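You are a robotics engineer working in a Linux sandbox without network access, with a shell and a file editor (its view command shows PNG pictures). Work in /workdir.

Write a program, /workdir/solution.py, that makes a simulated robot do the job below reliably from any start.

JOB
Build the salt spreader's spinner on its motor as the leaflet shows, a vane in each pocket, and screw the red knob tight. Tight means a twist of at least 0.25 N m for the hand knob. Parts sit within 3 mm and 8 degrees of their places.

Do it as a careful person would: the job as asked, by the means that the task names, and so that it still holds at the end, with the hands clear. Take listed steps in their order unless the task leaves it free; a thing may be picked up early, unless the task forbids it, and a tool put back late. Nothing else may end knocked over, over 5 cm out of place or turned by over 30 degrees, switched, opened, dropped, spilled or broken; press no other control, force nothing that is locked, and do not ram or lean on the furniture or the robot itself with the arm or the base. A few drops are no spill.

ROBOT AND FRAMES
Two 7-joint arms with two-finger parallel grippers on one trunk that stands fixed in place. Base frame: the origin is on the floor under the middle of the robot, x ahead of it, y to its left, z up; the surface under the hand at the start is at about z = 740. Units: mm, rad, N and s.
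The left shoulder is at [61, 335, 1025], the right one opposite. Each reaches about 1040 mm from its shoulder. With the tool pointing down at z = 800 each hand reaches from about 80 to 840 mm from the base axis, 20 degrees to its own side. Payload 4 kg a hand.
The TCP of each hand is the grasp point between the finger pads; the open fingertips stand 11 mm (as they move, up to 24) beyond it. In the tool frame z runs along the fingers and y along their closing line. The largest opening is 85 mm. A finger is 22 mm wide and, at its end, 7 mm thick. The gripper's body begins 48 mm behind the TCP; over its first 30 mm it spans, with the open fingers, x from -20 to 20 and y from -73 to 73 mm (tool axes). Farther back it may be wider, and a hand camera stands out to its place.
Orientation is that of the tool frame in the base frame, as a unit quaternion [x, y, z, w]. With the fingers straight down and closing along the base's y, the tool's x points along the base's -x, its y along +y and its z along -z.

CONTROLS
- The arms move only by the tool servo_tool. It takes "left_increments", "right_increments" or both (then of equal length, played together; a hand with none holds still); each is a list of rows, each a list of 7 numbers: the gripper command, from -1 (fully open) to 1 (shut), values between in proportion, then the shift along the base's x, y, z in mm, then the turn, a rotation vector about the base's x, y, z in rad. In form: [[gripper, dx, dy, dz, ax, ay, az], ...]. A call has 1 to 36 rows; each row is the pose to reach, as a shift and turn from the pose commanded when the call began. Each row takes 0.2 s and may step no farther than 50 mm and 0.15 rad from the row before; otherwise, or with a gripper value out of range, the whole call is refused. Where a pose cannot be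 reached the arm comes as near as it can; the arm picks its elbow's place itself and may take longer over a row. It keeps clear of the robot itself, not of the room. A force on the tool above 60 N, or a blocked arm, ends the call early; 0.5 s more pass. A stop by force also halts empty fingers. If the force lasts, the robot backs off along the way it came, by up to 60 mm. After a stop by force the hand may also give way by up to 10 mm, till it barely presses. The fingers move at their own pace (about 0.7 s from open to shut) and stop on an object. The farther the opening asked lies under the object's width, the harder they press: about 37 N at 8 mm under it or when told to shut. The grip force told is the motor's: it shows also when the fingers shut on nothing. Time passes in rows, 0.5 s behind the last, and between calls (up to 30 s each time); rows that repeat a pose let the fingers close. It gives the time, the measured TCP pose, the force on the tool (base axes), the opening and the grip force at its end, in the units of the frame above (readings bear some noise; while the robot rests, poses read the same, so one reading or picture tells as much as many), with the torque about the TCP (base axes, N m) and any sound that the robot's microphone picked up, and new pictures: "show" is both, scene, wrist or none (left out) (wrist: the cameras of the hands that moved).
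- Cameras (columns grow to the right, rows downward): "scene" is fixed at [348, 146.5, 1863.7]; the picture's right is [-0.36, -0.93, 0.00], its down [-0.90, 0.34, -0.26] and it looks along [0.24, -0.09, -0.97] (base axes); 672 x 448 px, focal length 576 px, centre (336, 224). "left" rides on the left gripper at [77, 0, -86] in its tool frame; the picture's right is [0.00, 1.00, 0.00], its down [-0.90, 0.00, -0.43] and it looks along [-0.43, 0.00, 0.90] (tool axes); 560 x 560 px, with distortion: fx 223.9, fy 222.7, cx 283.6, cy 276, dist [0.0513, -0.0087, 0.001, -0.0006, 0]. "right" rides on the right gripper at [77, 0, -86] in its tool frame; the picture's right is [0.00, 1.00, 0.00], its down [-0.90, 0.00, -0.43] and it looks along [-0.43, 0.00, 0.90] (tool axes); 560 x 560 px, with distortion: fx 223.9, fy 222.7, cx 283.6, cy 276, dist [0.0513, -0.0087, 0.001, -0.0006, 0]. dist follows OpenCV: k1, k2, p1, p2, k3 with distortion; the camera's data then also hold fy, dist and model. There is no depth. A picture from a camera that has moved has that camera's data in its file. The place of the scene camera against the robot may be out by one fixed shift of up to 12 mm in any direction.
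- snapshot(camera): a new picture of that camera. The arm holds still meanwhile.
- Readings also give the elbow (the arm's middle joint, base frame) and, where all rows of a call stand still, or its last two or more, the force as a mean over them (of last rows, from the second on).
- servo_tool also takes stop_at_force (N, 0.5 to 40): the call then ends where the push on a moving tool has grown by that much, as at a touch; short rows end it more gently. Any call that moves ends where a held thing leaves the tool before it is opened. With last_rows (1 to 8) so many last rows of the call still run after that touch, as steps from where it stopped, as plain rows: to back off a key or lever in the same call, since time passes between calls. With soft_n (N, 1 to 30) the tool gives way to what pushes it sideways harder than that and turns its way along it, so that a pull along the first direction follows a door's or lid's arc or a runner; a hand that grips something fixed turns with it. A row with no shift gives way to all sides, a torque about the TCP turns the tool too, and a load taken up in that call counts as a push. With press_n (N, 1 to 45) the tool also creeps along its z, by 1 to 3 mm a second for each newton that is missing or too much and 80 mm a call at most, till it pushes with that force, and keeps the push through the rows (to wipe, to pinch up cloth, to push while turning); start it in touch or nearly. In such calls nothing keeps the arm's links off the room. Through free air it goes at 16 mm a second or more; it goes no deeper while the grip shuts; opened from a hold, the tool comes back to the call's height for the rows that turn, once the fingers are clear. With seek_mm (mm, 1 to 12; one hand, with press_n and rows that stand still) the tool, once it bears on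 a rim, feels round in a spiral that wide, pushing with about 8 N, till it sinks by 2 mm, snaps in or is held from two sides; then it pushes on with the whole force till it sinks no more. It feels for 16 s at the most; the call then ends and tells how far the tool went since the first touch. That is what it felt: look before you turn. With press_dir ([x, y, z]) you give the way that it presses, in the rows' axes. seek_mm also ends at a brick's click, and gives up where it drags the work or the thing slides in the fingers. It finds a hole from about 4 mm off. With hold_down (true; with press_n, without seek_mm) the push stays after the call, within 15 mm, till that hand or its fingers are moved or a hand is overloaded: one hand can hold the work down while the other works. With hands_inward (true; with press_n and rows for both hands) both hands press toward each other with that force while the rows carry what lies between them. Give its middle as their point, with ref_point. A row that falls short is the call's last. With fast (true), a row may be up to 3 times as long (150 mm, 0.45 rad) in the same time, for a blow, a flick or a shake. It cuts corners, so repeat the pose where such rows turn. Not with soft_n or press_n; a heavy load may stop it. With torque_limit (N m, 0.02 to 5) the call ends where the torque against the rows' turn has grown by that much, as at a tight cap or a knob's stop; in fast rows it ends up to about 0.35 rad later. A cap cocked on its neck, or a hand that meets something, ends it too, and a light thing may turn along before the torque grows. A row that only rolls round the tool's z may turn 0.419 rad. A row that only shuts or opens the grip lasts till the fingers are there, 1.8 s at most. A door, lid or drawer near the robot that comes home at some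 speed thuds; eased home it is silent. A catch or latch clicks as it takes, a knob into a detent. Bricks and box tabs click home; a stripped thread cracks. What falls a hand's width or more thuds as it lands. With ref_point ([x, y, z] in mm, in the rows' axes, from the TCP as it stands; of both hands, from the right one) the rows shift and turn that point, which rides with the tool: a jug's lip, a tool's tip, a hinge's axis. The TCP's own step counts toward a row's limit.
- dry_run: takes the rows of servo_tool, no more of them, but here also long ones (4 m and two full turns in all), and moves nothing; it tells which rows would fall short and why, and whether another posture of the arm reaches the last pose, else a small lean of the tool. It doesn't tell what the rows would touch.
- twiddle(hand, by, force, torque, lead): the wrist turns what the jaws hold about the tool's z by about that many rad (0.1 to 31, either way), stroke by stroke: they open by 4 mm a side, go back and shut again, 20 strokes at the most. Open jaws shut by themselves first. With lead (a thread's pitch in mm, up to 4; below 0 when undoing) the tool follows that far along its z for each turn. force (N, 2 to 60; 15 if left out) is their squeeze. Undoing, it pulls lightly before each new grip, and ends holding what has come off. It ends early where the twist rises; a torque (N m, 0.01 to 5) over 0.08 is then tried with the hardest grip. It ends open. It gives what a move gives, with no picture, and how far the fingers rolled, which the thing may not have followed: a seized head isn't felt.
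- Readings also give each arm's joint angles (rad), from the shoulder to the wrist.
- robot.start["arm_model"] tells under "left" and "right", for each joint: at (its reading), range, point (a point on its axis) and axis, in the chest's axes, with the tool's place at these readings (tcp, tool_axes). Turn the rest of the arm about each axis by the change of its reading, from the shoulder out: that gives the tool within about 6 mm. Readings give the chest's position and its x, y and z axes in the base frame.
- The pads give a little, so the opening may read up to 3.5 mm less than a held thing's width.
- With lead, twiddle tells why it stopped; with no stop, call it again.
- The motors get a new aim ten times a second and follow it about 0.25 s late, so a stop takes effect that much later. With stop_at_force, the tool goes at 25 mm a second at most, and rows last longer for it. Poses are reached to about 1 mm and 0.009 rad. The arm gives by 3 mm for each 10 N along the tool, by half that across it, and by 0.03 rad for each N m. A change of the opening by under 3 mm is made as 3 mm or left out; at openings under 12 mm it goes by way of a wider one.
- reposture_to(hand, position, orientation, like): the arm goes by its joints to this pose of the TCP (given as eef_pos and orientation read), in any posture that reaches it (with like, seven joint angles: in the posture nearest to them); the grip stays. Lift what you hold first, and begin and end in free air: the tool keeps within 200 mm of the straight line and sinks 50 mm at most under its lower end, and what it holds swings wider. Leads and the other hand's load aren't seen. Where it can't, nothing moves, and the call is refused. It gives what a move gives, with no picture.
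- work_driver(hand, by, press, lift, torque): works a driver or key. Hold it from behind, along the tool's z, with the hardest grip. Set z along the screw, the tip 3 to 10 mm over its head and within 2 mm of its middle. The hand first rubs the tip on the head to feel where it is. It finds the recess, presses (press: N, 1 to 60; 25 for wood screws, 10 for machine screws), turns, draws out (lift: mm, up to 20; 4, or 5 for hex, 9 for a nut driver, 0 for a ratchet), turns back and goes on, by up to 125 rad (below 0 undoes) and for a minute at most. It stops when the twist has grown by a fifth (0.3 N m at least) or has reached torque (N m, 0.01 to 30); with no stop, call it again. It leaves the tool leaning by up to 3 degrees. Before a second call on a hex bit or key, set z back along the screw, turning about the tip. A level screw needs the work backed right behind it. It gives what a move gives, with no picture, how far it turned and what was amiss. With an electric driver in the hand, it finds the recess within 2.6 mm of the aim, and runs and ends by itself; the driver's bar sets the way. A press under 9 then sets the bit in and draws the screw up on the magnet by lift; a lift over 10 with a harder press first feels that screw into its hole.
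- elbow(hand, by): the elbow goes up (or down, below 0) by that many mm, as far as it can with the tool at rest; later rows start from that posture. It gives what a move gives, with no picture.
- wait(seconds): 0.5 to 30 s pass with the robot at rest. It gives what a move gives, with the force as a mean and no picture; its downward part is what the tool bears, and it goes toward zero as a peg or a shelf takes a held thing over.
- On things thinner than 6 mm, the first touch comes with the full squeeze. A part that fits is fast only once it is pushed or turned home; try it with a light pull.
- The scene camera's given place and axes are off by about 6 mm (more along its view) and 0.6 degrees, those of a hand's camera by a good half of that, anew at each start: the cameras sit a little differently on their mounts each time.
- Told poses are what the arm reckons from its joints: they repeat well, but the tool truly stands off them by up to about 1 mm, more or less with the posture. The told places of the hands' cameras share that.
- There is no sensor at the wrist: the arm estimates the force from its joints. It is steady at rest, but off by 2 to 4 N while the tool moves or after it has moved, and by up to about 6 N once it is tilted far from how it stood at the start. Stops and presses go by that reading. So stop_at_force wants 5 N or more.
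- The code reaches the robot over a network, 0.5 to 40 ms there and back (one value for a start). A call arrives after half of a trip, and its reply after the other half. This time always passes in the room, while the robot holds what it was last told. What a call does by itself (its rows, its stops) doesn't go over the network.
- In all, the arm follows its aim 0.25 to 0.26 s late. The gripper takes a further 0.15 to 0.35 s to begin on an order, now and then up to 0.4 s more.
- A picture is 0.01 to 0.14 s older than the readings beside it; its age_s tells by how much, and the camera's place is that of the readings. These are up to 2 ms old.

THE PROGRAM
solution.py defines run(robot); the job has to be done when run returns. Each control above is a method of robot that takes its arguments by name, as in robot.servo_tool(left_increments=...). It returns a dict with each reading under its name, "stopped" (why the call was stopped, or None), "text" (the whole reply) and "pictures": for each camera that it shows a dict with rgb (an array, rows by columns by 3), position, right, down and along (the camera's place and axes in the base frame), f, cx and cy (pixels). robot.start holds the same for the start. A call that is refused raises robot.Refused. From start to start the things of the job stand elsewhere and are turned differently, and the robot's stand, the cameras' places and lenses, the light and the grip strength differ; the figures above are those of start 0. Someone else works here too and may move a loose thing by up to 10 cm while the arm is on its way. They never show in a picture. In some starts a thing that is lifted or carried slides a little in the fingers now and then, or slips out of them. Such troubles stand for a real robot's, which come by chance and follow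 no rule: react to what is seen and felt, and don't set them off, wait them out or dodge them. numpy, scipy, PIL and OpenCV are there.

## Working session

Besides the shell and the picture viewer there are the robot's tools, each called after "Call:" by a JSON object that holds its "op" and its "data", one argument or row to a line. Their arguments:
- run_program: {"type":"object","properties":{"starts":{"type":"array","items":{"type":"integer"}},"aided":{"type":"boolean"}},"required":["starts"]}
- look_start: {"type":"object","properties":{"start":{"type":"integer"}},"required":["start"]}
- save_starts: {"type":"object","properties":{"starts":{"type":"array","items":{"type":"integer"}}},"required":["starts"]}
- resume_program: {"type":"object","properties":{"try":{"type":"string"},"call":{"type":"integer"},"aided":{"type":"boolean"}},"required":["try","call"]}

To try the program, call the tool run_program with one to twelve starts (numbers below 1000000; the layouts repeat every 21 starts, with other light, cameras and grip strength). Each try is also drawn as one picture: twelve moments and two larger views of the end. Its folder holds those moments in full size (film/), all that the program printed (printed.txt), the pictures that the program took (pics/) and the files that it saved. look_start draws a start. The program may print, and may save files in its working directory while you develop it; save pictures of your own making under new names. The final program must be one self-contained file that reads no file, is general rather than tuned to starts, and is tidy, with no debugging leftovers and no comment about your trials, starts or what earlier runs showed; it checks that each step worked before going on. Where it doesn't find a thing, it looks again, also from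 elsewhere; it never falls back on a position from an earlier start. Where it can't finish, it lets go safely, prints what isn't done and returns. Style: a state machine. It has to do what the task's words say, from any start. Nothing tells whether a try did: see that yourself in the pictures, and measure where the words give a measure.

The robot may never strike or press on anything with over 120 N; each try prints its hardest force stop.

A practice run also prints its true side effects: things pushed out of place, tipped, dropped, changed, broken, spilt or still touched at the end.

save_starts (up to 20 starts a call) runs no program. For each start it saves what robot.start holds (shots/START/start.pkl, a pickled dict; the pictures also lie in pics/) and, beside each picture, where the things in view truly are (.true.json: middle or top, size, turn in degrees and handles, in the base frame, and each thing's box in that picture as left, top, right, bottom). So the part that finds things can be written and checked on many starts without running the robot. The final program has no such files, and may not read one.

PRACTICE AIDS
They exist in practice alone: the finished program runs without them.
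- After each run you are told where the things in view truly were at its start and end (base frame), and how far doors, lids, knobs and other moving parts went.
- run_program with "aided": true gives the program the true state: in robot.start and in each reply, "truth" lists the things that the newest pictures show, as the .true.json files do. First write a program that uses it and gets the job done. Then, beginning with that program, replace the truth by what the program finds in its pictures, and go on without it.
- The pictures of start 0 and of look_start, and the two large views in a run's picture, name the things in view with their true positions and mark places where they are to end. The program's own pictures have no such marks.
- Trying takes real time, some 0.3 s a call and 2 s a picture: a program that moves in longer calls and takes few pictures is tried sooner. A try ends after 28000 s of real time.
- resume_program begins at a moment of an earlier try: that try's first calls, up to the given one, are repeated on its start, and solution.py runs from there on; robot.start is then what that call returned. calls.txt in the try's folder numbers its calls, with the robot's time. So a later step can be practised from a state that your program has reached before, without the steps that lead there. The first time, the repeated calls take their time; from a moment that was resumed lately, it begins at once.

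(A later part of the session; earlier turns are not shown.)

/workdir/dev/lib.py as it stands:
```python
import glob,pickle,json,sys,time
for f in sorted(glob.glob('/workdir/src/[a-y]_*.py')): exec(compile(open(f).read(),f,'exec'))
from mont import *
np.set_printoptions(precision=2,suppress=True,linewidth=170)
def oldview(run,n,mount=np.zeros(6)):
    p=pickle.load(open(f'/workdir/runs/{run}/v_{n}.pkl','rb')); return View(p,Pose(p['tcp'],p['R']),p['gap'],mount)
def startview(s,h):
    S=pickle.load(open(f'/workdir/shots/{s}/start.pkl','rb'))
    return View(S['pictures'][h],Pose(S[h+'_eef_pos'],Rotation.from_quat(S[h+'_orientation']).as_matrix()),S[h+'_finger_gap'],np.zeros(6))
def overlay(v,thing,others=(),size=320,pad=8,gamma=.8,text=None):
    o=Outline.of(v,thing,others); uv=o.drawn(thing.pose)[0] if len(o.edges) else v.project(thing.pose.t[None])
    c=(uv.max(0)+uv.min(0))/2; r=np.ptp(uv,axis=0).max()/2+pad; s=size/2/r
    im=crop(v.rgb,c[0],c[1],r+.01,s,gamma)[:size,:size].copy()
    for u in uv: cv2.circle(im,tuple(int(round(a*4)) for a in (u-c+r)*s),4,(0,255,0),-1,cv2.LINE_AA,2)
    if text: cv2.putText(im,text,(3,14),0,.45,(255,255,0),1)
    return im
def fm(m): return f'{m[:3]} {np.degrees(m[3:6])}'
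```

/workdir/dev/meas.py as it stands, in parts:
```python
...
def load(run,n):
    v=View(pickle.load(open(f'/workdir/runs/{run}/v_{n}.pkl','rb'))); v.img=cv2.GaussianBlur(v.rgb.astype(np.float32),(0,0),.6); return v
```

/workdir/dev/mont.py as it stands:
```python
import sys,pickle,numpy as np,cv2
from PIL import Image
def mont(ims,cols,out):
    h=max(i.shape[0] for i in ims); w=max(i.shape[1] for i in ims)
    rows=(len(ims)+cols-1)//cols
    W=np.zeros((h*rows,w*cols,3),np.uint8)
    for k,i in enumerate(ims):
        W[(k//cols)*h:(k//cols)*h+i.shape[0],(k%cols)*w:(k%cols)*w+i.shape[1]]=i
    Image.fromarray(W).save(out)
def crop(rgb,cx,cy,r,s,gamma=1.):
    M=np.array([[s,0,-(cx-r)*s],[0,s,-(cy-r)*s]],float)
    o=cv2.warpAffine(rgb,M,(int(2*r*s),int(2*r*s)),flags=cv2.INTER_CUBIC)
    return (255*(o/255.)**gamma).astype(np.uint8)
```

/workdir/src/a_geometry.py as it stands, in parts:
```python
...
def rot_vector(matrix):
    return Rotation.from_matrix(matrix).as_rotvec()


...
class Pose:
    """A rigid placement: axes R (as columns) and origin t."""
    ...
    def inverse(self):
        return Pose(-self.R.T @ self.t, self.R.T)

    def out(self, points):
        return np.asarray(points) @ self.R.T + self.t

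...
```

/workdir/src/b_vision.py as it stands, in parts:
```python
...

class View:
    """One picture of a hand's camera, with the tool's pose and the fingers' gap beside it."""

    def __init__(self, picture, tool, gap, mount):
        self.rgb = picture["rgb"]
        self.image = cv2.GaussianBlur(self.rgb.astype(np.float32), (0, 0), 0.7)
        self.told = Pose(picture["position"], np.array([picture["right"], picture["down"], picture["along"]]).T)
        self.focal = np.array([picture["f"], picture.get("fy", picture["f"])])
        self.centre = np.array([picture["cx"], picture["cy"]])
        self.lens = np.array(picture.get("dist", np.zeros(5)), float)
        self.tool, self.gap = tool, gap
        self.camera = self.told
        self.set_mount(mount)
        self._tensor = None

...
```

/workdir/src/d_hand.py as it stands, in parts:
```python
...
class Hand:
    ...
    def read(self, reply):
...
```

View /tmp/m.png

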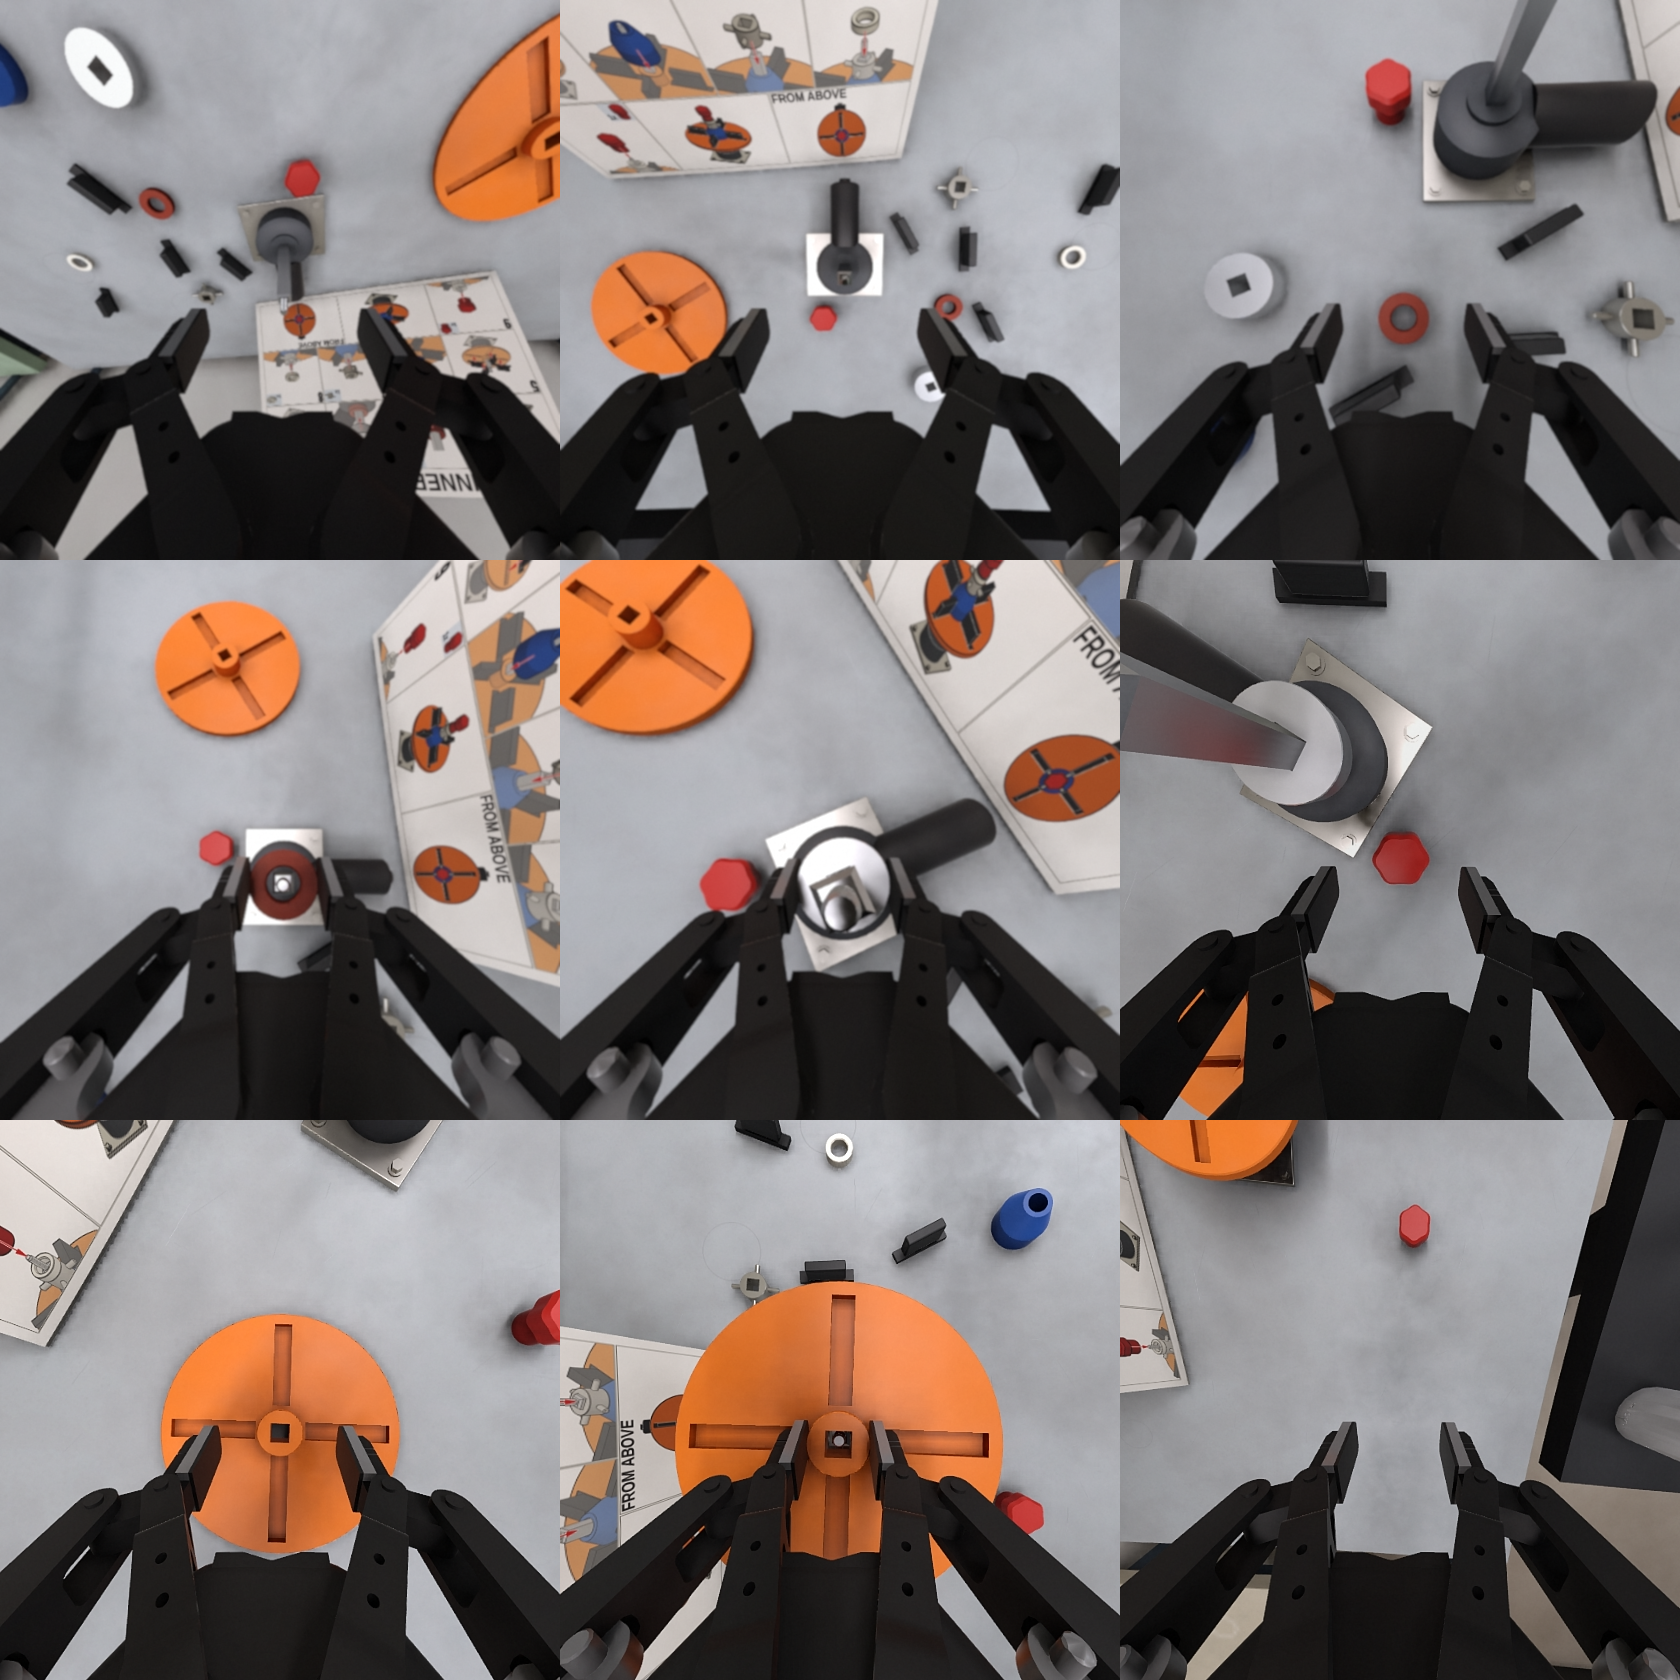

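```bash
cd /workdir/dev; cat > t3.py <<'E'
from lib import *
np.set_printoptions(precision=4)
for n in range(1,29):
    p=pickle.load(open(f'/workdir/runs/006_start15/v_{n:03d}.pkl','rb'))
    T=Pose(p['tcp'],p['R']); C=Pose(p['position'],np.array([p['right'],p['down'],p['along']]).T)
    r=T.inverse()@C
    if n in(1,16): r0=r
    print(n,p['side'],r.t,1000*rot_vector(r.R@r0.R.T), C.t-T.out([76.75,0,-86.13]),p.get('age_s'))
S=pickle.load(open('/workdir/shots/3/start.pkl','rb'))
print({k:v for k,v in S.items() if k not in('pictures','arm_model','text')})
print({k:v for k,v in S['pictures']['left'].items() if k!='rgb'})
for s in range(20):
  S=pickle.load(open(f'/workdir/shots/{s}/start.pkl','rb'))
  for h in('left','right'):
    v=startview(s,h); r=v.tool.inverse()@v.told; print(s,h,r.t,r.R[:,2],v.focal,v.centre,v.lens[:2])
E
python t3.py
```

```text
1 right [ 76.3282   1.7599 -86.6814] [-0. -0. -0.] [0.4836 1.7134 0.6398] 0.054
2 right [ 78.2907   0.3668 -86.5913] [-1.0221  0.2449 -1.2616] [0.3324 1.492  0.6202] 0.043
3 right [ 77.2984  -1.5    -86.8701] [ 1.4063  1.6073 -2.3924] [0.3112 1.5    0.867 ] 0.043
4 right [ 77.2597  -1.3813 -86.5857] [ 1.0215  0.2336 -1.0627] [0.17   1.3843 0.6559] 0.041
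5 right [ 78.6966   0.751  -85.6459] [ 2.5647  0.4798 -1.6773] [0.7564 1.8932 0.6565] 0.054
6 right [ 78.6681   0.496  -85.874 ] [ 0.848  -0.578  -0.0118] [0.491  1.7481 0.8329] 0.043
7 right [ 78.676    0.5288 -85.9385] [ 0.5438 -0.1867 -0.2505] [0.5127 1.7154 0.9058] 0.023
8 right [ 78.62     0.3274 -85.8982] [ 0.7911  0.0187 -1.8881] [0.3261 1.6936 0.8266] 0.023
9 right [ 78.5528   0.345  -85.9797] [ 1.3109  0.5845 -1.6859] [0.3468 1.5916 0.8591] 0.05
10 right [ 78.7773   0.5108 -85.9621] [ 1.0817  0.8712 -1.2577] [0.5143 1.7924 0.96  ] 0.026
11 right [ 78.1804   0.4809 -85.587 ] [ 1.5594  0.1329 -2.1762] [0.4829 1.4942 0.3261] 0.027
12 right [ 78.1585  -0.3083 -85.8664] [ 0.346   1.4766 -0.9264] [0.2442 1.335  0.5537] 0.05
13 right [ 78.5753  -0.4141 -85.6678] [ 0.3424  0.8862 -0.2824] [0.3342 1.791  0.6306] 0.045
14 right [ 78.3547  -0.3854 -85.7284] [ 1.7906  0.4693 -1.6534] [0.2754 1.5813 0.5554] 0.039
15 right [ 78.6087  -0.3226 -85.6452] [-1.2187 -0.4759 -1.0647] [0.4342 1.791  0.6306] 0.028
16 left [ 77.3018   0.3094 -86.3694] [ 0.  0. -0.] [-0.6346  0.2251  0.0644] 0.02
17 left [ 76.6873   0.5385 -85.75  ] [-0.3227 -0.5747 -0.7801] [-0.5386  0.0393 -0.383 ] 0.033
18 left [ 75.9909   0.0067 -86.2464] [-0.8043 -0.2739 -0.4786] [-0.7595 -0.0067 -0.114 ] 0.043
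19 left [ 75.5866  -0.3133 -86.4215] [ 1.7323  1.7041 -0.2615] [-1.1618  0.3181 -0.2927] 0.024
20 left [ 76.5119   0.8767 -85.9614] [1.544  0.3051 1.1988] [-0.879   0.1238 -0.2565] 0.047
21 left [ 76.2403   0.5262 -86.0244] [-0.417  -0.0416  0.5777] [-0.699   0.1276 -0.2072] 0.022
22 left [ 76.2889   0.5305 -85.8614] [ 0.681  -1.1673 -1.3907] [-0.6603  0.0453 -0.358 ] 0.033
23 left [ 76.3444   0.8102 -86.2907] [ 1.798   0.3679 -0.0907] [-0.9166 -0.0723 -0.0363] 0.034
24 left [ 76.4917   0.7357 -85.9596] [1.7452 0.4633 0.2523] [-0.7383  0.1327 -0.2727] 0.034
25 left [ 76.6129   0.684  -85.9854] [ 1.7223  0.6118 -1.0238] [-0.685   0.0461 -0.1903] 0.05
26 left [ 76.7087   0.8137 -85.8508] [0.6818 0.4798 0.1811] [-0.8118 -0.1067 -0.2673] 0.02
27 left [ 76.3831   0.8708 -86.2935] [ 2.691   1.4963 -0.7325] [-0.8792  0.3827 -0.0154] 0.029
28 left [ 76.6214   0.2265 -85.8054] [ 0.5878 -0.815  -1.3234] [-0.2288  0.0448 -0.3447] 0.029
{'stopped': None, 'time': 0.0, 'left_eef_pos': [447.8, 103.3, 1116.6], 'left_orientation': [0.0, 1.0, 0.0, 0.0], 'left_ft_force': [0.0, 0.0, 0.0], 'left_wrist_torque': [0.0, 0.0, 0.0], 'left_finger_gap': 85.1, 'left_grasp_force': 0.2, 'left_joint angles': [0.265, 0.356, -0.405, 1.223, 0.138, 1.588, 2.496], 'left_elbow': [200.9, 297.8, 1420.0], 'right_eef_pos': [407.6, -212.8, 1152.4], 'right_orientation': [0.0, 1.0, 0.001, 0.001], 'right_ft_force': [0.0, 0.0, 0.0], 'right_wrist_torque': [0.0, 0.0, 0.0], 'right_finger_gap': 85.1, 'right_grasp_force': 0.0, 'right_joint angles': [-0.506, 0.269, -1.119, 1.358, 0.243, 1.66, 2.564], 'right_elbow': [147.9, -389.0, 1432.1], 'chest position': [0.1, 0.1, 1024.6], 'chest axes': [[1.0, 0.0, 0.0], [0.0, 1.0, 0.0], [0.0, 0.0, 1.0]]}
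{'position': array([ 371.3,  104.3, 1202.6]), 'right': array([0.0016, 1.    , 0.0001]), 'down': array([ 0.9031, -0.0015,  0.4296]), 'along': array([ 0.4296, -0.0006, -0.9031]), 'f': 223.9, 'cx': 283.6, 'cy': 276.0, 'fy': 222.7, 'dist': array([ 0.0513, -0.0087,  0.001 , -0.0006,  0.    ]), 'model': 'radial', 'age_s': 0.032}
0 left [ 76.7986  -0.7536 -86.    ] [-0.43    0.0004  0.9028] [223.9 222.7] [283.6 276. ] [ 0.0513 -0.0087]
0 right [ 77.9279   0.744  -86.956 ] [-0.4301  0.0001  0.9028] [223.9 222.7] [283.6 276. ] [ 0.0513 -0.0087]
1 left [ 76.2273  -0.7526 -85.7526] [-0.4282 -0.0001  0.9037] [223.9 222.7] [283.6 276. ] [ 0.0513 -0.0087]
1 right [ 78.4974  -1.357  -87.3   ] [-0.4287 -0.0012  0.9035] [223.9 222.7] [283.6 276. ] [ 0.0513 -0.0087]
2 left [ 76.1   0.6 -85.9] [-0.4302  0.0004  0.9027] [223.9 222.7] [283.6 276. ] [ 0.0513 -0.0087]
2 right [ 76.2239  -1.4526 -86.7526] [-0.4301  0.0014  0.9029] [223.9 222.7] [283.6 276. ] [ 0.0513 -0.0087]
3 left [ 76.5   1.  -86. ] [-0.4296 -0.0006  0.9031] [223.9 222.7] [283.6 276. ] [ 0.0513 -0.0087]
3 right [ 75.126   -0.626  -87.0519] [-0.4292 -0.0024  0.9033] [223.9 222.7] [283.6 276. ] [ 0.0513 -0.0087]
4 left [ 77.1  -0.4 -85.9] [-0.4283 -0.0008  0.9036] [223.9 222.7] [283.6 276. ] [ 0.0513 -0.0087]
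4 right [ 78.2014   0.6436 -86.8   ] [-0.428  -0.0007  0.9038] [223.9 222.7] [283.6 276. ] [ 0.0513 -0.0087]
5 left [ 76.1994  -0.3524 -85.9   ] [-0.4305 -0.0005  0.9025] [223.9 222.7] [283.6 276. ] [ 0.0513 -0.0087]
5 right [ 77.8734  -1.2266 -86.6471] [-0.4312 -0.0014  0.9023] [223.9 222.7] [283.6 276. ] [ 0.0513 -0.0087]
6 left [ 76.2006  -0.2476 -86.    ] [-0.4299 -0.0016  0.9029] [223.9 222.7] [283.6 276. ] [ 0.0513 -0.0087]
6 right [ 77.8978  -1.1558 -86.7   ] [-0.4309 -0.0013  0.9024] [223.9 222.7] [283.6 276. ] [ 0.0513 -0.0087]
7 left [ 77.2   0.9 -86.1] [-0.4298 -0.0012  0.903 ] [223.9 222.7] [283.6 276. ] [ 0.0513 -0.0087]
7 right [ 75.2269   0.4494 -87.1506] [-0.4299  0.0002  0.9029] [223.9 222.7] [283.6 276. ] [ 0.0513 -0.0087]
8 left [ 75.8   0.4 -86. ] [-0.4292  0.0004  0.9031] [223.9 222.7] [283.6 276. ] [ 0.0513 -0.0087]
8 right [ 76.2264  -2.1    -86.8526] [-0.4297  0.0008  0.903 ] [223.9 222.7] [283.6 276. ] [ 0.0513 -0.0087]
9 left [ 76.2   0.6 -85.9] [-0.4309  0.0005  0.9025] [223.9 222.7] [283.6 276. ] [ 0.0513 -0.0087]
9 right [ 76.0966  -1.7522 -87.    ] [-0.4313  0.0005  0.9022] [223.9 222.7] [283.6 276. ] [ 0.0513 -0.0087]
10 left [ 76.7008   0.3466 -86.2   ] [-0.4305 -0.0011  0.9026] [223.9 222.7] [283.6 276. ] [ 0.0513 -0.0087]
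10 right [ 75.7245  -0.9516 -86.9516] [-0.4297 -0.      0.903 ] [223.9 222.7] [283.6 276. ] [ 0.0513 -0.0087]
11 left [ 77.8  -0.2 -85.8] [-0.4305 -0.0012  0.9026] [223.9 222.7] [283.6 276. ] [ 0.0513 -0.0087]
11 right [ 76.8032   1.5464 -86.8   ] [-0.429   0.0001  0.9033] [223.9 222.7] [283.6 276. ] [ 0.0513 -0.0087]
12 left [ 77.5279   0.5266 -85.7545] [-0.4305 -0.0001  0.9026] [223.9 222.7] [283.6 276. ] [ 0.0513 -0.0087]
12 right [ 76.5073   1.8428 -87.1927] [-0.4307  0.0012  0.9024] [223.9 222.7] [283.6 276. ] [ 0.0513 -0.0087]
13 left [ 76.3  -0.6 -86.1] [-0.4295  0.0003  0.903 ] [223.9 222.7] [283.6 276. ] [ 0.0513 -0.0087]
13 right [ 78.6235  -1.0574 -87.3574] [-0.429   0.0018  0.9034] [223.9 222.7] [283.6 276. ] [ 0.0513 -0.0087]
14 left [ 77.1994  -0.3544 -86.    ] [-0.4303 -0.      0.9027] [223.9 222.7] [283.6 276. ] [ 0.0513 -0.0087]
14 right [ 79.3   0.8 -86.4] [-0.4307 -0.0001  0.9025] [223.9 222.7] [283.6 276. ] [ 0.0513 -0.0087]
15 left [ 77.5719  -0.0829 -85.9452] [-0.4312 -0.0001  0.9022] [223.9 222.7] [283.6 276. ] [ 0.0513 -0.0087]
15 right [ 76.3034   1.6474 -86.5   ] [-0.4313  0.0008  0.9022] [223.9 222.7] [283.6 276. ] [ 0.0513 -0.0087]
16 left [ 76.1      0.1284 -85.8004] [-0.4309  0.0011  0.9024] [223.9 222.7] [283.6 276. ] [ 0.0513 -0.0087]
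16 right [ 77.0264  -2.1    -86.8542] [-0.43    0.0004  0.9028] [223.9 222.7] [283.6 276. ] [ 0.0513 -0.0087]
17 left [ 77.7   0.  -85.9] [-0.4309  0.0004  0.9025] [223.9 222.7] [283.6 276. ] [ 0.0513 -0.0087]
17 right [ 76.9   2.  -87.3] [-0.431   0.0006  0.9023] [223.9 222.7] [283.6 276. ] [ 0.0513 -0.0087]
18 left [ 77.6452  -0.0451 -86.0901] [-0.4312  0.      0.9023] [223.9 222.7] [283.6 276. ] [ 0.0513 -0.0087]
18 right [ 77.2603   1.864  -87.0059] [-0.4295  0.0005  0.9031] [223.9 222.7] [283.6 276. ] [ 0.0513 -0.0087]
19 left [ 76.3982  -0.9528 -86.1   ] [-0.43    0.0001  0.9028] [223.9 222.7] [283.6 276. ] [ 0.0513 -0.0087]
19 right [ 78.5986  -0.7572 -86.7   ] [-0.4299  0.0008  0.9029] [223.9 222.7] [283.6 276. ] [ 0.0513 -0.0087]
```

```bash
cd /workdir; python - <<'E'
import re
p='src/b_vision.py'; s=open(p).read()
s=s.replace('''class View:
    """One picture of a hand's camera, with the tool's pose and the fingers' gap beside it."""

    def __init__(self, picture, tool, gap, mount):''','''CAMERA = Pose((76.75, 0, -86.13), np.array([[0, 1, 0], [-0.9028, 0, -0.43], [-0.43, 0, 0.9028]]).T)


class View:
    """One picture of a hand's camera, with the tool's pose and the fingers' gap beside it."""

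    def __init__(self, picture, tcp, gap, mount):''')
s=s.replace('''        self.told = Pose(picture["position"], np.array([picture["right"], picture["down"], picture["along"]]).T)
''','''        axes = np.array([picture["right"], picture["down"], picture["along"]]).T
        self.tool = Pose(tcp, Rotation.from_matrix(axes @ CAMERA.R.T).as_matrix())
        self.told = self.tool @ CAMERA
''')
s=s.replace("self.tool, self.gap = tool, gap\n","self.gap = gap\n")
open(p,'w').write(s)
p='dev/lib.py'; s=open(p).read()
s=s.replace("return View(p,Pose(p['tcp'],p['R']),p['gap'],mount)","v=View(p,p['tcp'],p['gap'],mount if mount is not None else p['mount']); v.rec=p; return v")
s=s.replace("Pose(S[h+'_eef_pos'],Rotation.from_quat(S[h+'_orientation']).as_matrix())","S[h+'_eef_pos']")
open(p,'w').write(s)
E
cd dev; ls ../runs/003_start0 ../runs/004_start15; cat meas.py | head -60; cat m3.py
```

```text
../runs/003_start0:
calls.txt
film
film.png
pics
printed.txt
solution.py
v_agit0.pkl
v_agit1.pkl
v_agit2.pkl
v_cone0.pkl
v_cone1.pkl
v_cone2.pkl
v_disc0.pkl
v_disc1.pkl
v_disc2.pkl
v_hub0.pkl
v_hub1.pkl
v_hub2.pkl
v_knob0.pkl
v_knob1.pkl
v_knob2.pkl
v_leaf0.pkl
v_leaf1.pkl
v_leaf2.pkl
v_leaf3.pkl
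v_leaf4.pkl
v_leaf5.pkl
v_leaf6.pkl
v_motor0.pkl
v_motor1.pkl
v_motor2.pkl
v_motor3.pkl
v_seal0.pkl
v_seal1.pkl
v_seal2.pkl
v_vane0.pkl
v_vane1.pkl
v_vane2.pkl
v_washer0.pkl
v_washer1.pkl
v_washer2.pkl

../runs/004_start15:
calls.txt
film
film.png
pics
printed.txt
solution.py
v_agit1.pkl
v_agit4.pkl
v_cone0.pkl
v_cone1.pkl
v_cone2.pkl
v_cone3.pkl
v_cone4.pkl
v_disc0.pkl
v_disc1.pkl
v_disc2.pkl
v_disc3.pkl
v_disc4.pkl
v_disc5.pkl
v_fing0.pkl
v_fing12.pkl
v_fing30.pkl
v_fing42.pkl
v_fing58.pkl
v_fing85.pkl
v_grip0.pkl
v_grip1.pkl
v_grip2.pkl
v_grip3.pkl
v_gripc.pkl
v_gripg0.pkl
v_gripg12.pkl
v_gripg40.pkl
v_gripg60.pkl
v_hub0.pkl
v_hub1.pkl
v_hub2.pkl
v_hub3.pkl
v_hub4.pkl
v_knob0.pkl
v_knob1.pkl
v_knob2.pkl
v_knob3.pkl
v_motor0.pkl
v_motor1.pkl
v_motor2.pkl
v_motor3.pkl
v_motor7.pkl
v_motor8.pkl
v_own0.pkl
v_own1.pkl
v_own2.pkl
v_own3.pkl
v_seal0.pkl
v_seal1.pkl
v_seal2.pkl
v_seal3.pkl
v_seal4.pkl
v_vane0.pkl
v_vane1.pkl
v_vane2.pkl
v_vane3.pkl
v_vane4.pkl
v_washer0.pkl
v_washer1.pkl
v_washer2.pkl
v_washer3.pkl
v_washer4.pkl
import sys; sys.path.insert(0,'/workdir/dev')
from cam import *; from mont import *
from scipy.optimize import least_squares
np.set_printoptions(precision=2,suppress=True,linewidth=170)
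def Rz(a): return Rot.from_rotvec([0,0,a]).as_matrix()
def ring(r,z,n=40,lobe=0):
    a=(np.arange(n)+.5)*2*np.pi/n
    f=lambda a: np.c_[(r+lobe*np.cos(6*a))*np.cos(a),(r+lobe*np.cos(6*a))*np.sin(a),z+0*a]
    return f(a),(f(a+1e-3)-f(a))
def seg(a,b,n):
    a=np.array(a,float);b=np.array(b,float); t=(np.arange(n)+1)/(n+1)
    return a+t[:,None]*(b-a),np.tile(b-a,(n,1))
def cat(L): return np.vstack([l[0] for l in L]),np.vstack([l[1] for l in L])
def rect(x0,x1,y0,y1,z,nx=5,ny=5):
    return cat([seg([x0,y0,z],[x1,y0,z],nx),seg([x0,y1,z],[x1,y1,z],nx),seg([x0,y0,z],[x0,y1,z],ny),seg([x1,y0,z],[x1,y1,z],ny)])
def sq(h,z,n=4): return rect(-h,h,-h,h,z,n,n)
def posts(hx,hy,z0,z1,n): return cat([seg([a*hx,b*hy,z0],[a*hx,b*hy,z1],n) for a in(-1,1) for b in(-1,1)])
def sil(r0,z0,r1,z1,e,n):
    k=(r1-r0)/(z1-z0); re=r0+k*(e[2]-z0); c=np.clip(re/np.hypot(e[0],e[1]),-1,1); a0=np.arctan2(e[1],e[0])
    return cat([seg([r0*np.cos(a),r0*np.sin(a),z0],[r1*np.cos(a),r1*np.sin(a),z1],n) for a in (a0+np.arccos(c),a0-np.arccos(c))])
def turn(E,k): 
    return cat([(E[0]@Rz(i*2*np.pi/k).T,E[1]@Rz(i*2*np.pi/k).T) for i in range(k)])
rad=lambda P: np.hypot(P[...,0],P[...,1])
cheb=lambda P: np.maximum(abs(P[...,0]),abs(P[...,1]))
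zin=lambda P,a,b:(P[...,2]>a)&(P[...,2]<b)
box=lambda P,hx,hy,a,b:(abs(P[...,0])<hx)&(abs(P[...,1])<hy)&zin(P,a,b)
M={}
M['seal']=(dict(R=21,r=10.5),lambda d,e:cat([ring(d['R'],10),ring(d['R'],0),ring(d['r'],10,24),ring(d['r'],0,24)]),lambda d,P:(rad(P)<d['R'])&(rad(P)>d['r'])&zin(P,0,10))
M['washer']=(dict(R=17,r=10.5),lambda d,e:cat([ring(d['R'],8),ring(d['r'],8,24)]),lambda d,P:(rad(P)<d['R'])&(rad(P)>d['r'])&zin(P,0,8))
M['hub']=(dict(R=26,h=7.5),lambda d,e:cat([ring(d['R'],20),sq(d['h'],20)]),lambda d,P:(rad(P)<d['R'])&(cheb(P)>d['h'])&zin(P,0,20))
M['agit']=(dict(R=16,h=7.5),lambda d,e:cat([ring(d['R'],18),sq(d['h'],18)]),lambda d,P:(rad(P)<d['R'])&(cheb(P)>d['h'])&zin(P,0,18))
M['cone']=(dict(R=29,r=10.5,t=15,z=14),lambda d,e:cat([ring(d['R'],0),ring(d['R'],d['z']),ring(d['t'],34,24),ring(d['r'],34,24),sil(d['R'],d['z'],d['t'],34,e,5),sil(d['R'],0,d['R'],d['z'],e,3)]),
   lambda d,P:(rad(P)<np.interp(P[...,2],[d['z'],34],[d['R'],d['t']]))&(rad(P)>d['r'])&zin(P,0,34))
M['vane']=(dict(L=34.5,W=7,l=24,w=5,f=4),lambda d,e:cat([rect(-d['L'],d['L'],-d['W'],d['W'],0,14,3),rect(-d['L'],d['L'],-d['W'],d['W'],d['f'],14,3),rect(-d['l'],d['l'],-d['w'],d['w'],28,12,3),posts(d['l'],d['w'],d['f'],28,5)]),
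   lambda d,P:box(P,d['L'],d['W'],0,d['f'])|box(P,d['l'],d['w'],0,28))
M['knob']=(dict(R=19.5,lobe=1.3,z0=15,z1=28,n=14,t=17),lambda d,e:cat([ring(d['R'],d['z0'],48,d['lobe']),ring(d['R'],d['z1'],48,d['lobe']),ring(d['t'],31,48,d['lobe']),ring(d['n'],0,24),sil(d['n'],0,d['n'],d['z0'],e,3)]),
   lambda d,P:((rad(P)<np.interp(P[...,2],[d['z1'],31],[d['R'],d['t']])+d['lobe']*np.cos(6*np.arctan2(P[...,1],P[...,0])))&zin(P,d['z0'],31))|((rad(P)<d['n'])&zin(P,0,20)))
M['disc']=(dict(R=99.5,t=10,b=18,h=7.5,p0=20,p1=90,pw=7.5),lambda d,e:cat([ring(d['R'],d['t'],80),ring(d['R'],0,80),ring(d['b'],24,30),ring(d['b'],d['t'],30),sq(d['h'],24),turn(rect(d['p0'],d['p1'],-d['pw'],d['pw'],d['t'],12,3),4)]),
   lambda d,P:((rad(P)<d['R'])&zin(P,0,d['t']))|((rad(P)<d['b'])&zin(P,0,24)&(cheb(P)>d['h'])))
M['motor']=(dict(px=50,py=60,pz=4,G=40,gz=44,c=19,cz=48,h=7,sz=146,s=4,top=165),lambda d,e:cat([rect(-d['px'],d['px'],-d['py'],d['py'],d['pz'],14,16),ring(d['G'],d['pz'],50),ring(d['G'],d['gz'],50),sil(d['G'],d['pz'],d['G'],d['gz'],e,6),ring(d['c'],d['cz'],24),posts(d['h'],d['h'],d['cz'],d['sz'],16),sq(d['h'],d['sz'],4),sil(d['s'],d['sz'],d['s'],d['top'],e,5),ring(d['s']-1,d['top'],10)]),
   lambda d,P:box(P,d['px'],d['py'],0,d['pz'])|((rad(P)<d['G'])&zin(P,0,d['gz']))|((rad(P)<d['c'])&zin(P,0,d['cz']))|box(P,d['h'],d['h'],0,d['sz'])|((rad(P)<d['s'])&zin(P,0,d['top']))|((P[...,0]>30)&(P[...,0]<115)&(np.hypot(P[...,1],P[...,2]-26)<22)))
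STEPS=np.cumsum(np.linspace(.5,4,60))+.5
def hand_block(v,P):
    Rt=v.p['R']; Q=(P-v.p['tcp'])@Rt; E=(v.eye-v.p['tcp'])@Rt
    t=np.linspace(0,1,80)[None,:,None]; S=Q[:,None]*(1-t)+E*t; g=v.p['gap']/2
    x,y,z=abs(S[...,0]),abs(S[...,1]),S[...,2]
    return (((x<14)&(y>g-3)&(y<g+18)&(z<15)&(z>-40))|((x<22)&(y<75)&(z<-22)&((y>g-(-22-z))))).any(1)
def visible(name,d,P,e):
    u=e-P; u/=np.linalg.norm(u,axis=1)[:,None]
    return ~M[name][2](d,P[:,None]+u[:,None]*STEPS[None,:,None]).any(1)
def search(v,uv,nrm,rng):
    o=np.arange(-rng-1,rng+1.01,.25); tg=nrm[:,::-1]*[1,-1]
    prof=0
    for t in (-1,0,1):
        g=(uv[:,None]+nrm[:,None]*o[None,:,None]+t*tg[:,None]).astype(np.float32)
        prof=prof+cv2.remap(v.img,g[...,0],g[...,1],cv2.INTER_CUBIC)/3
    D=np.linalg.norm(prof[:,4:]-prof[:,:-4],axis=2); o=o[2:-2]
    pk=(D[:,1:-1]>=D[:,2:])&(D[:,1:-1]>D[:,:-2])
    S=np.where(pk,D[:,1:-1]*np.exp(-.5*(o[1:-1]/rng*1.3)**2),0); i=S.argmax(1)+1; k=np.arange(len(i))
    a,b,c=D[k,i-1],D[k,i],D[k,i+1]
from meas import *
import glob
# joint fit of pad dimensions and per-camera mount from the start pictures and run 004
def padE(d,g):
    tip=d[0]+55.5*(np.sqrt(1-((g-5.5)/57)**2)-.76)*d[5]; L=[]
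    g=g+d[4]
    for s in (-1,1):
        L+=[seg([d[1],s*(g+1),tip],[d[1],s*(g+d[2]-1),tip],4),seg([d[1]-1,s*g,tip],[-d[6]+1,s*g,tip],8),seg([-d[6],s*g,tip-2],[-d[6],s*g,tip-32],12),seg([d[1],s*(g+d[2]),tip-1],[d[1],s*(g+d[2]),tip-36],12),seg([d[1],s*(g+2),tip-d[3]],[d[1],s*(g+d[2]-1),tip-d[3]],3)]
    return cat(L)
def fitpads(views,mount,d,free,rngs=(6,4,3,2,1.5,1.5),rs=1e-4):
    x=np.r_[mount,d]; x0=x.copy()
    for rng in rngs:
        D=[]
        for v in views:
            v.set(x[:6]); P,T=padE(x[6:],v.p['gap']/2); W=P@v.p['R'].T+v.p['tcp']; T=T@v.p['R'].T; T/=np.linalg.norm(T,axis=1)[:,None]
            uv=v.project(W); tg=v.project(W+.1*T)-uv; nr=(tg/np.linalg.norm(tg,axis=1)[:,None])[:,::-1]*[1,-1]
            off,st=search(v,uv,nr,rng); D.append((nr,uv+nr*off[:,None],np.minimum(st/15,1)))
        def res(x):
            o=[]
            for v,(nr,q,w) in zip(views,D):
                v.set(x[:6]); P,T=padE(x[6:],v.p['gap']/2); o.append(w*((v.project(P@v.p['R'].T+v.p['tcp'])-q)*nr).sum(1))
            return np.concatenate(o+[.3*(x-x0)/np.r_[10,10,10,rs,rs,rs,free]])
        x=least_squares(res,x,loss='cauchy',f_scale=rng/4,x_scale=np.r_[1,1,1,.005,.005,.005,np.ones(7)]).x
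    print('mad %.2f'%(np.median(abs(res(x)))*1.48),x[:3],np.degrees(x[3:6]),x[6:]); return x
if __name__=='__main__':
    r='004_start15'
    mL=np.r_[3.22,.8,-.36,np.radians([.17,-.19,-.31])]; mR=np.r_[1.05,2.33,-10.68,np.radians([.05,-.26,.27])]
    d=np.array([11,11,7,37.5,0,1,11.]); fx=np.ones(7)*1e-3
    VL=[load(r,n) for n in ['knob3','knob0','motor7','motor8']]; VR=[load(r,n) for n in ['fing85','fing58','fing42','fing30','fing12','seal0','hub0']]
    fitpads(VL,mL,d,fx); x=fitpads(VR,mR,d,fx)
    fitpads(VL,mL,d,np.r_[1e-3,1e-3,1,1,1e-3,1e-3,1]); fitpads(VR,x[:6],d,np.r_[1e-3,1e-3,1,1,1,.1,1]); fitpads(VR,x[:6],d,np.r_[1e-3,1e-3,1,1,1,.1,1],rs=.01)
    for s in range(10):
        S=pickle.load(open(f'../shots/{s}/start.pkl','rb'))
        for h in ['left','right']:
            p=dict(S['pictures'][h]); p['tcp']=np.array(S[h+'_eef_pos']); p['R']=Rot.from_quat(S[h+'_orientation']).as_matrix(); p['gap']=S[h+'_finger_gap']
            v=View(p); v.img=cv2.GaussianBlur(v.rgb.astype(np.float32),(0,0),.6); print(s,h,end=' '); fitpads([v],np.zeros(6),d,fx,rngs=(14,10,6,4,3,2,1.5,1.5))
```

```bash
cd /workdir/dev; cat > t2.py <<'E'
from lib import *
ims=[]
for s in range(20):
    S=pickle.load(open(f'/workdir/shots/{s}/start.pkl','rb'))
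    ims.append(S['pictures']['left']['rgb'][140:420,0:560]);
mont(ims,4,'/tmp/m.png')
im=Image.open('/tmp/m.png'); im.resize((1792,1120)).save('/tmp/m.png')
E
python t2.py
```

```text
(no output)
```

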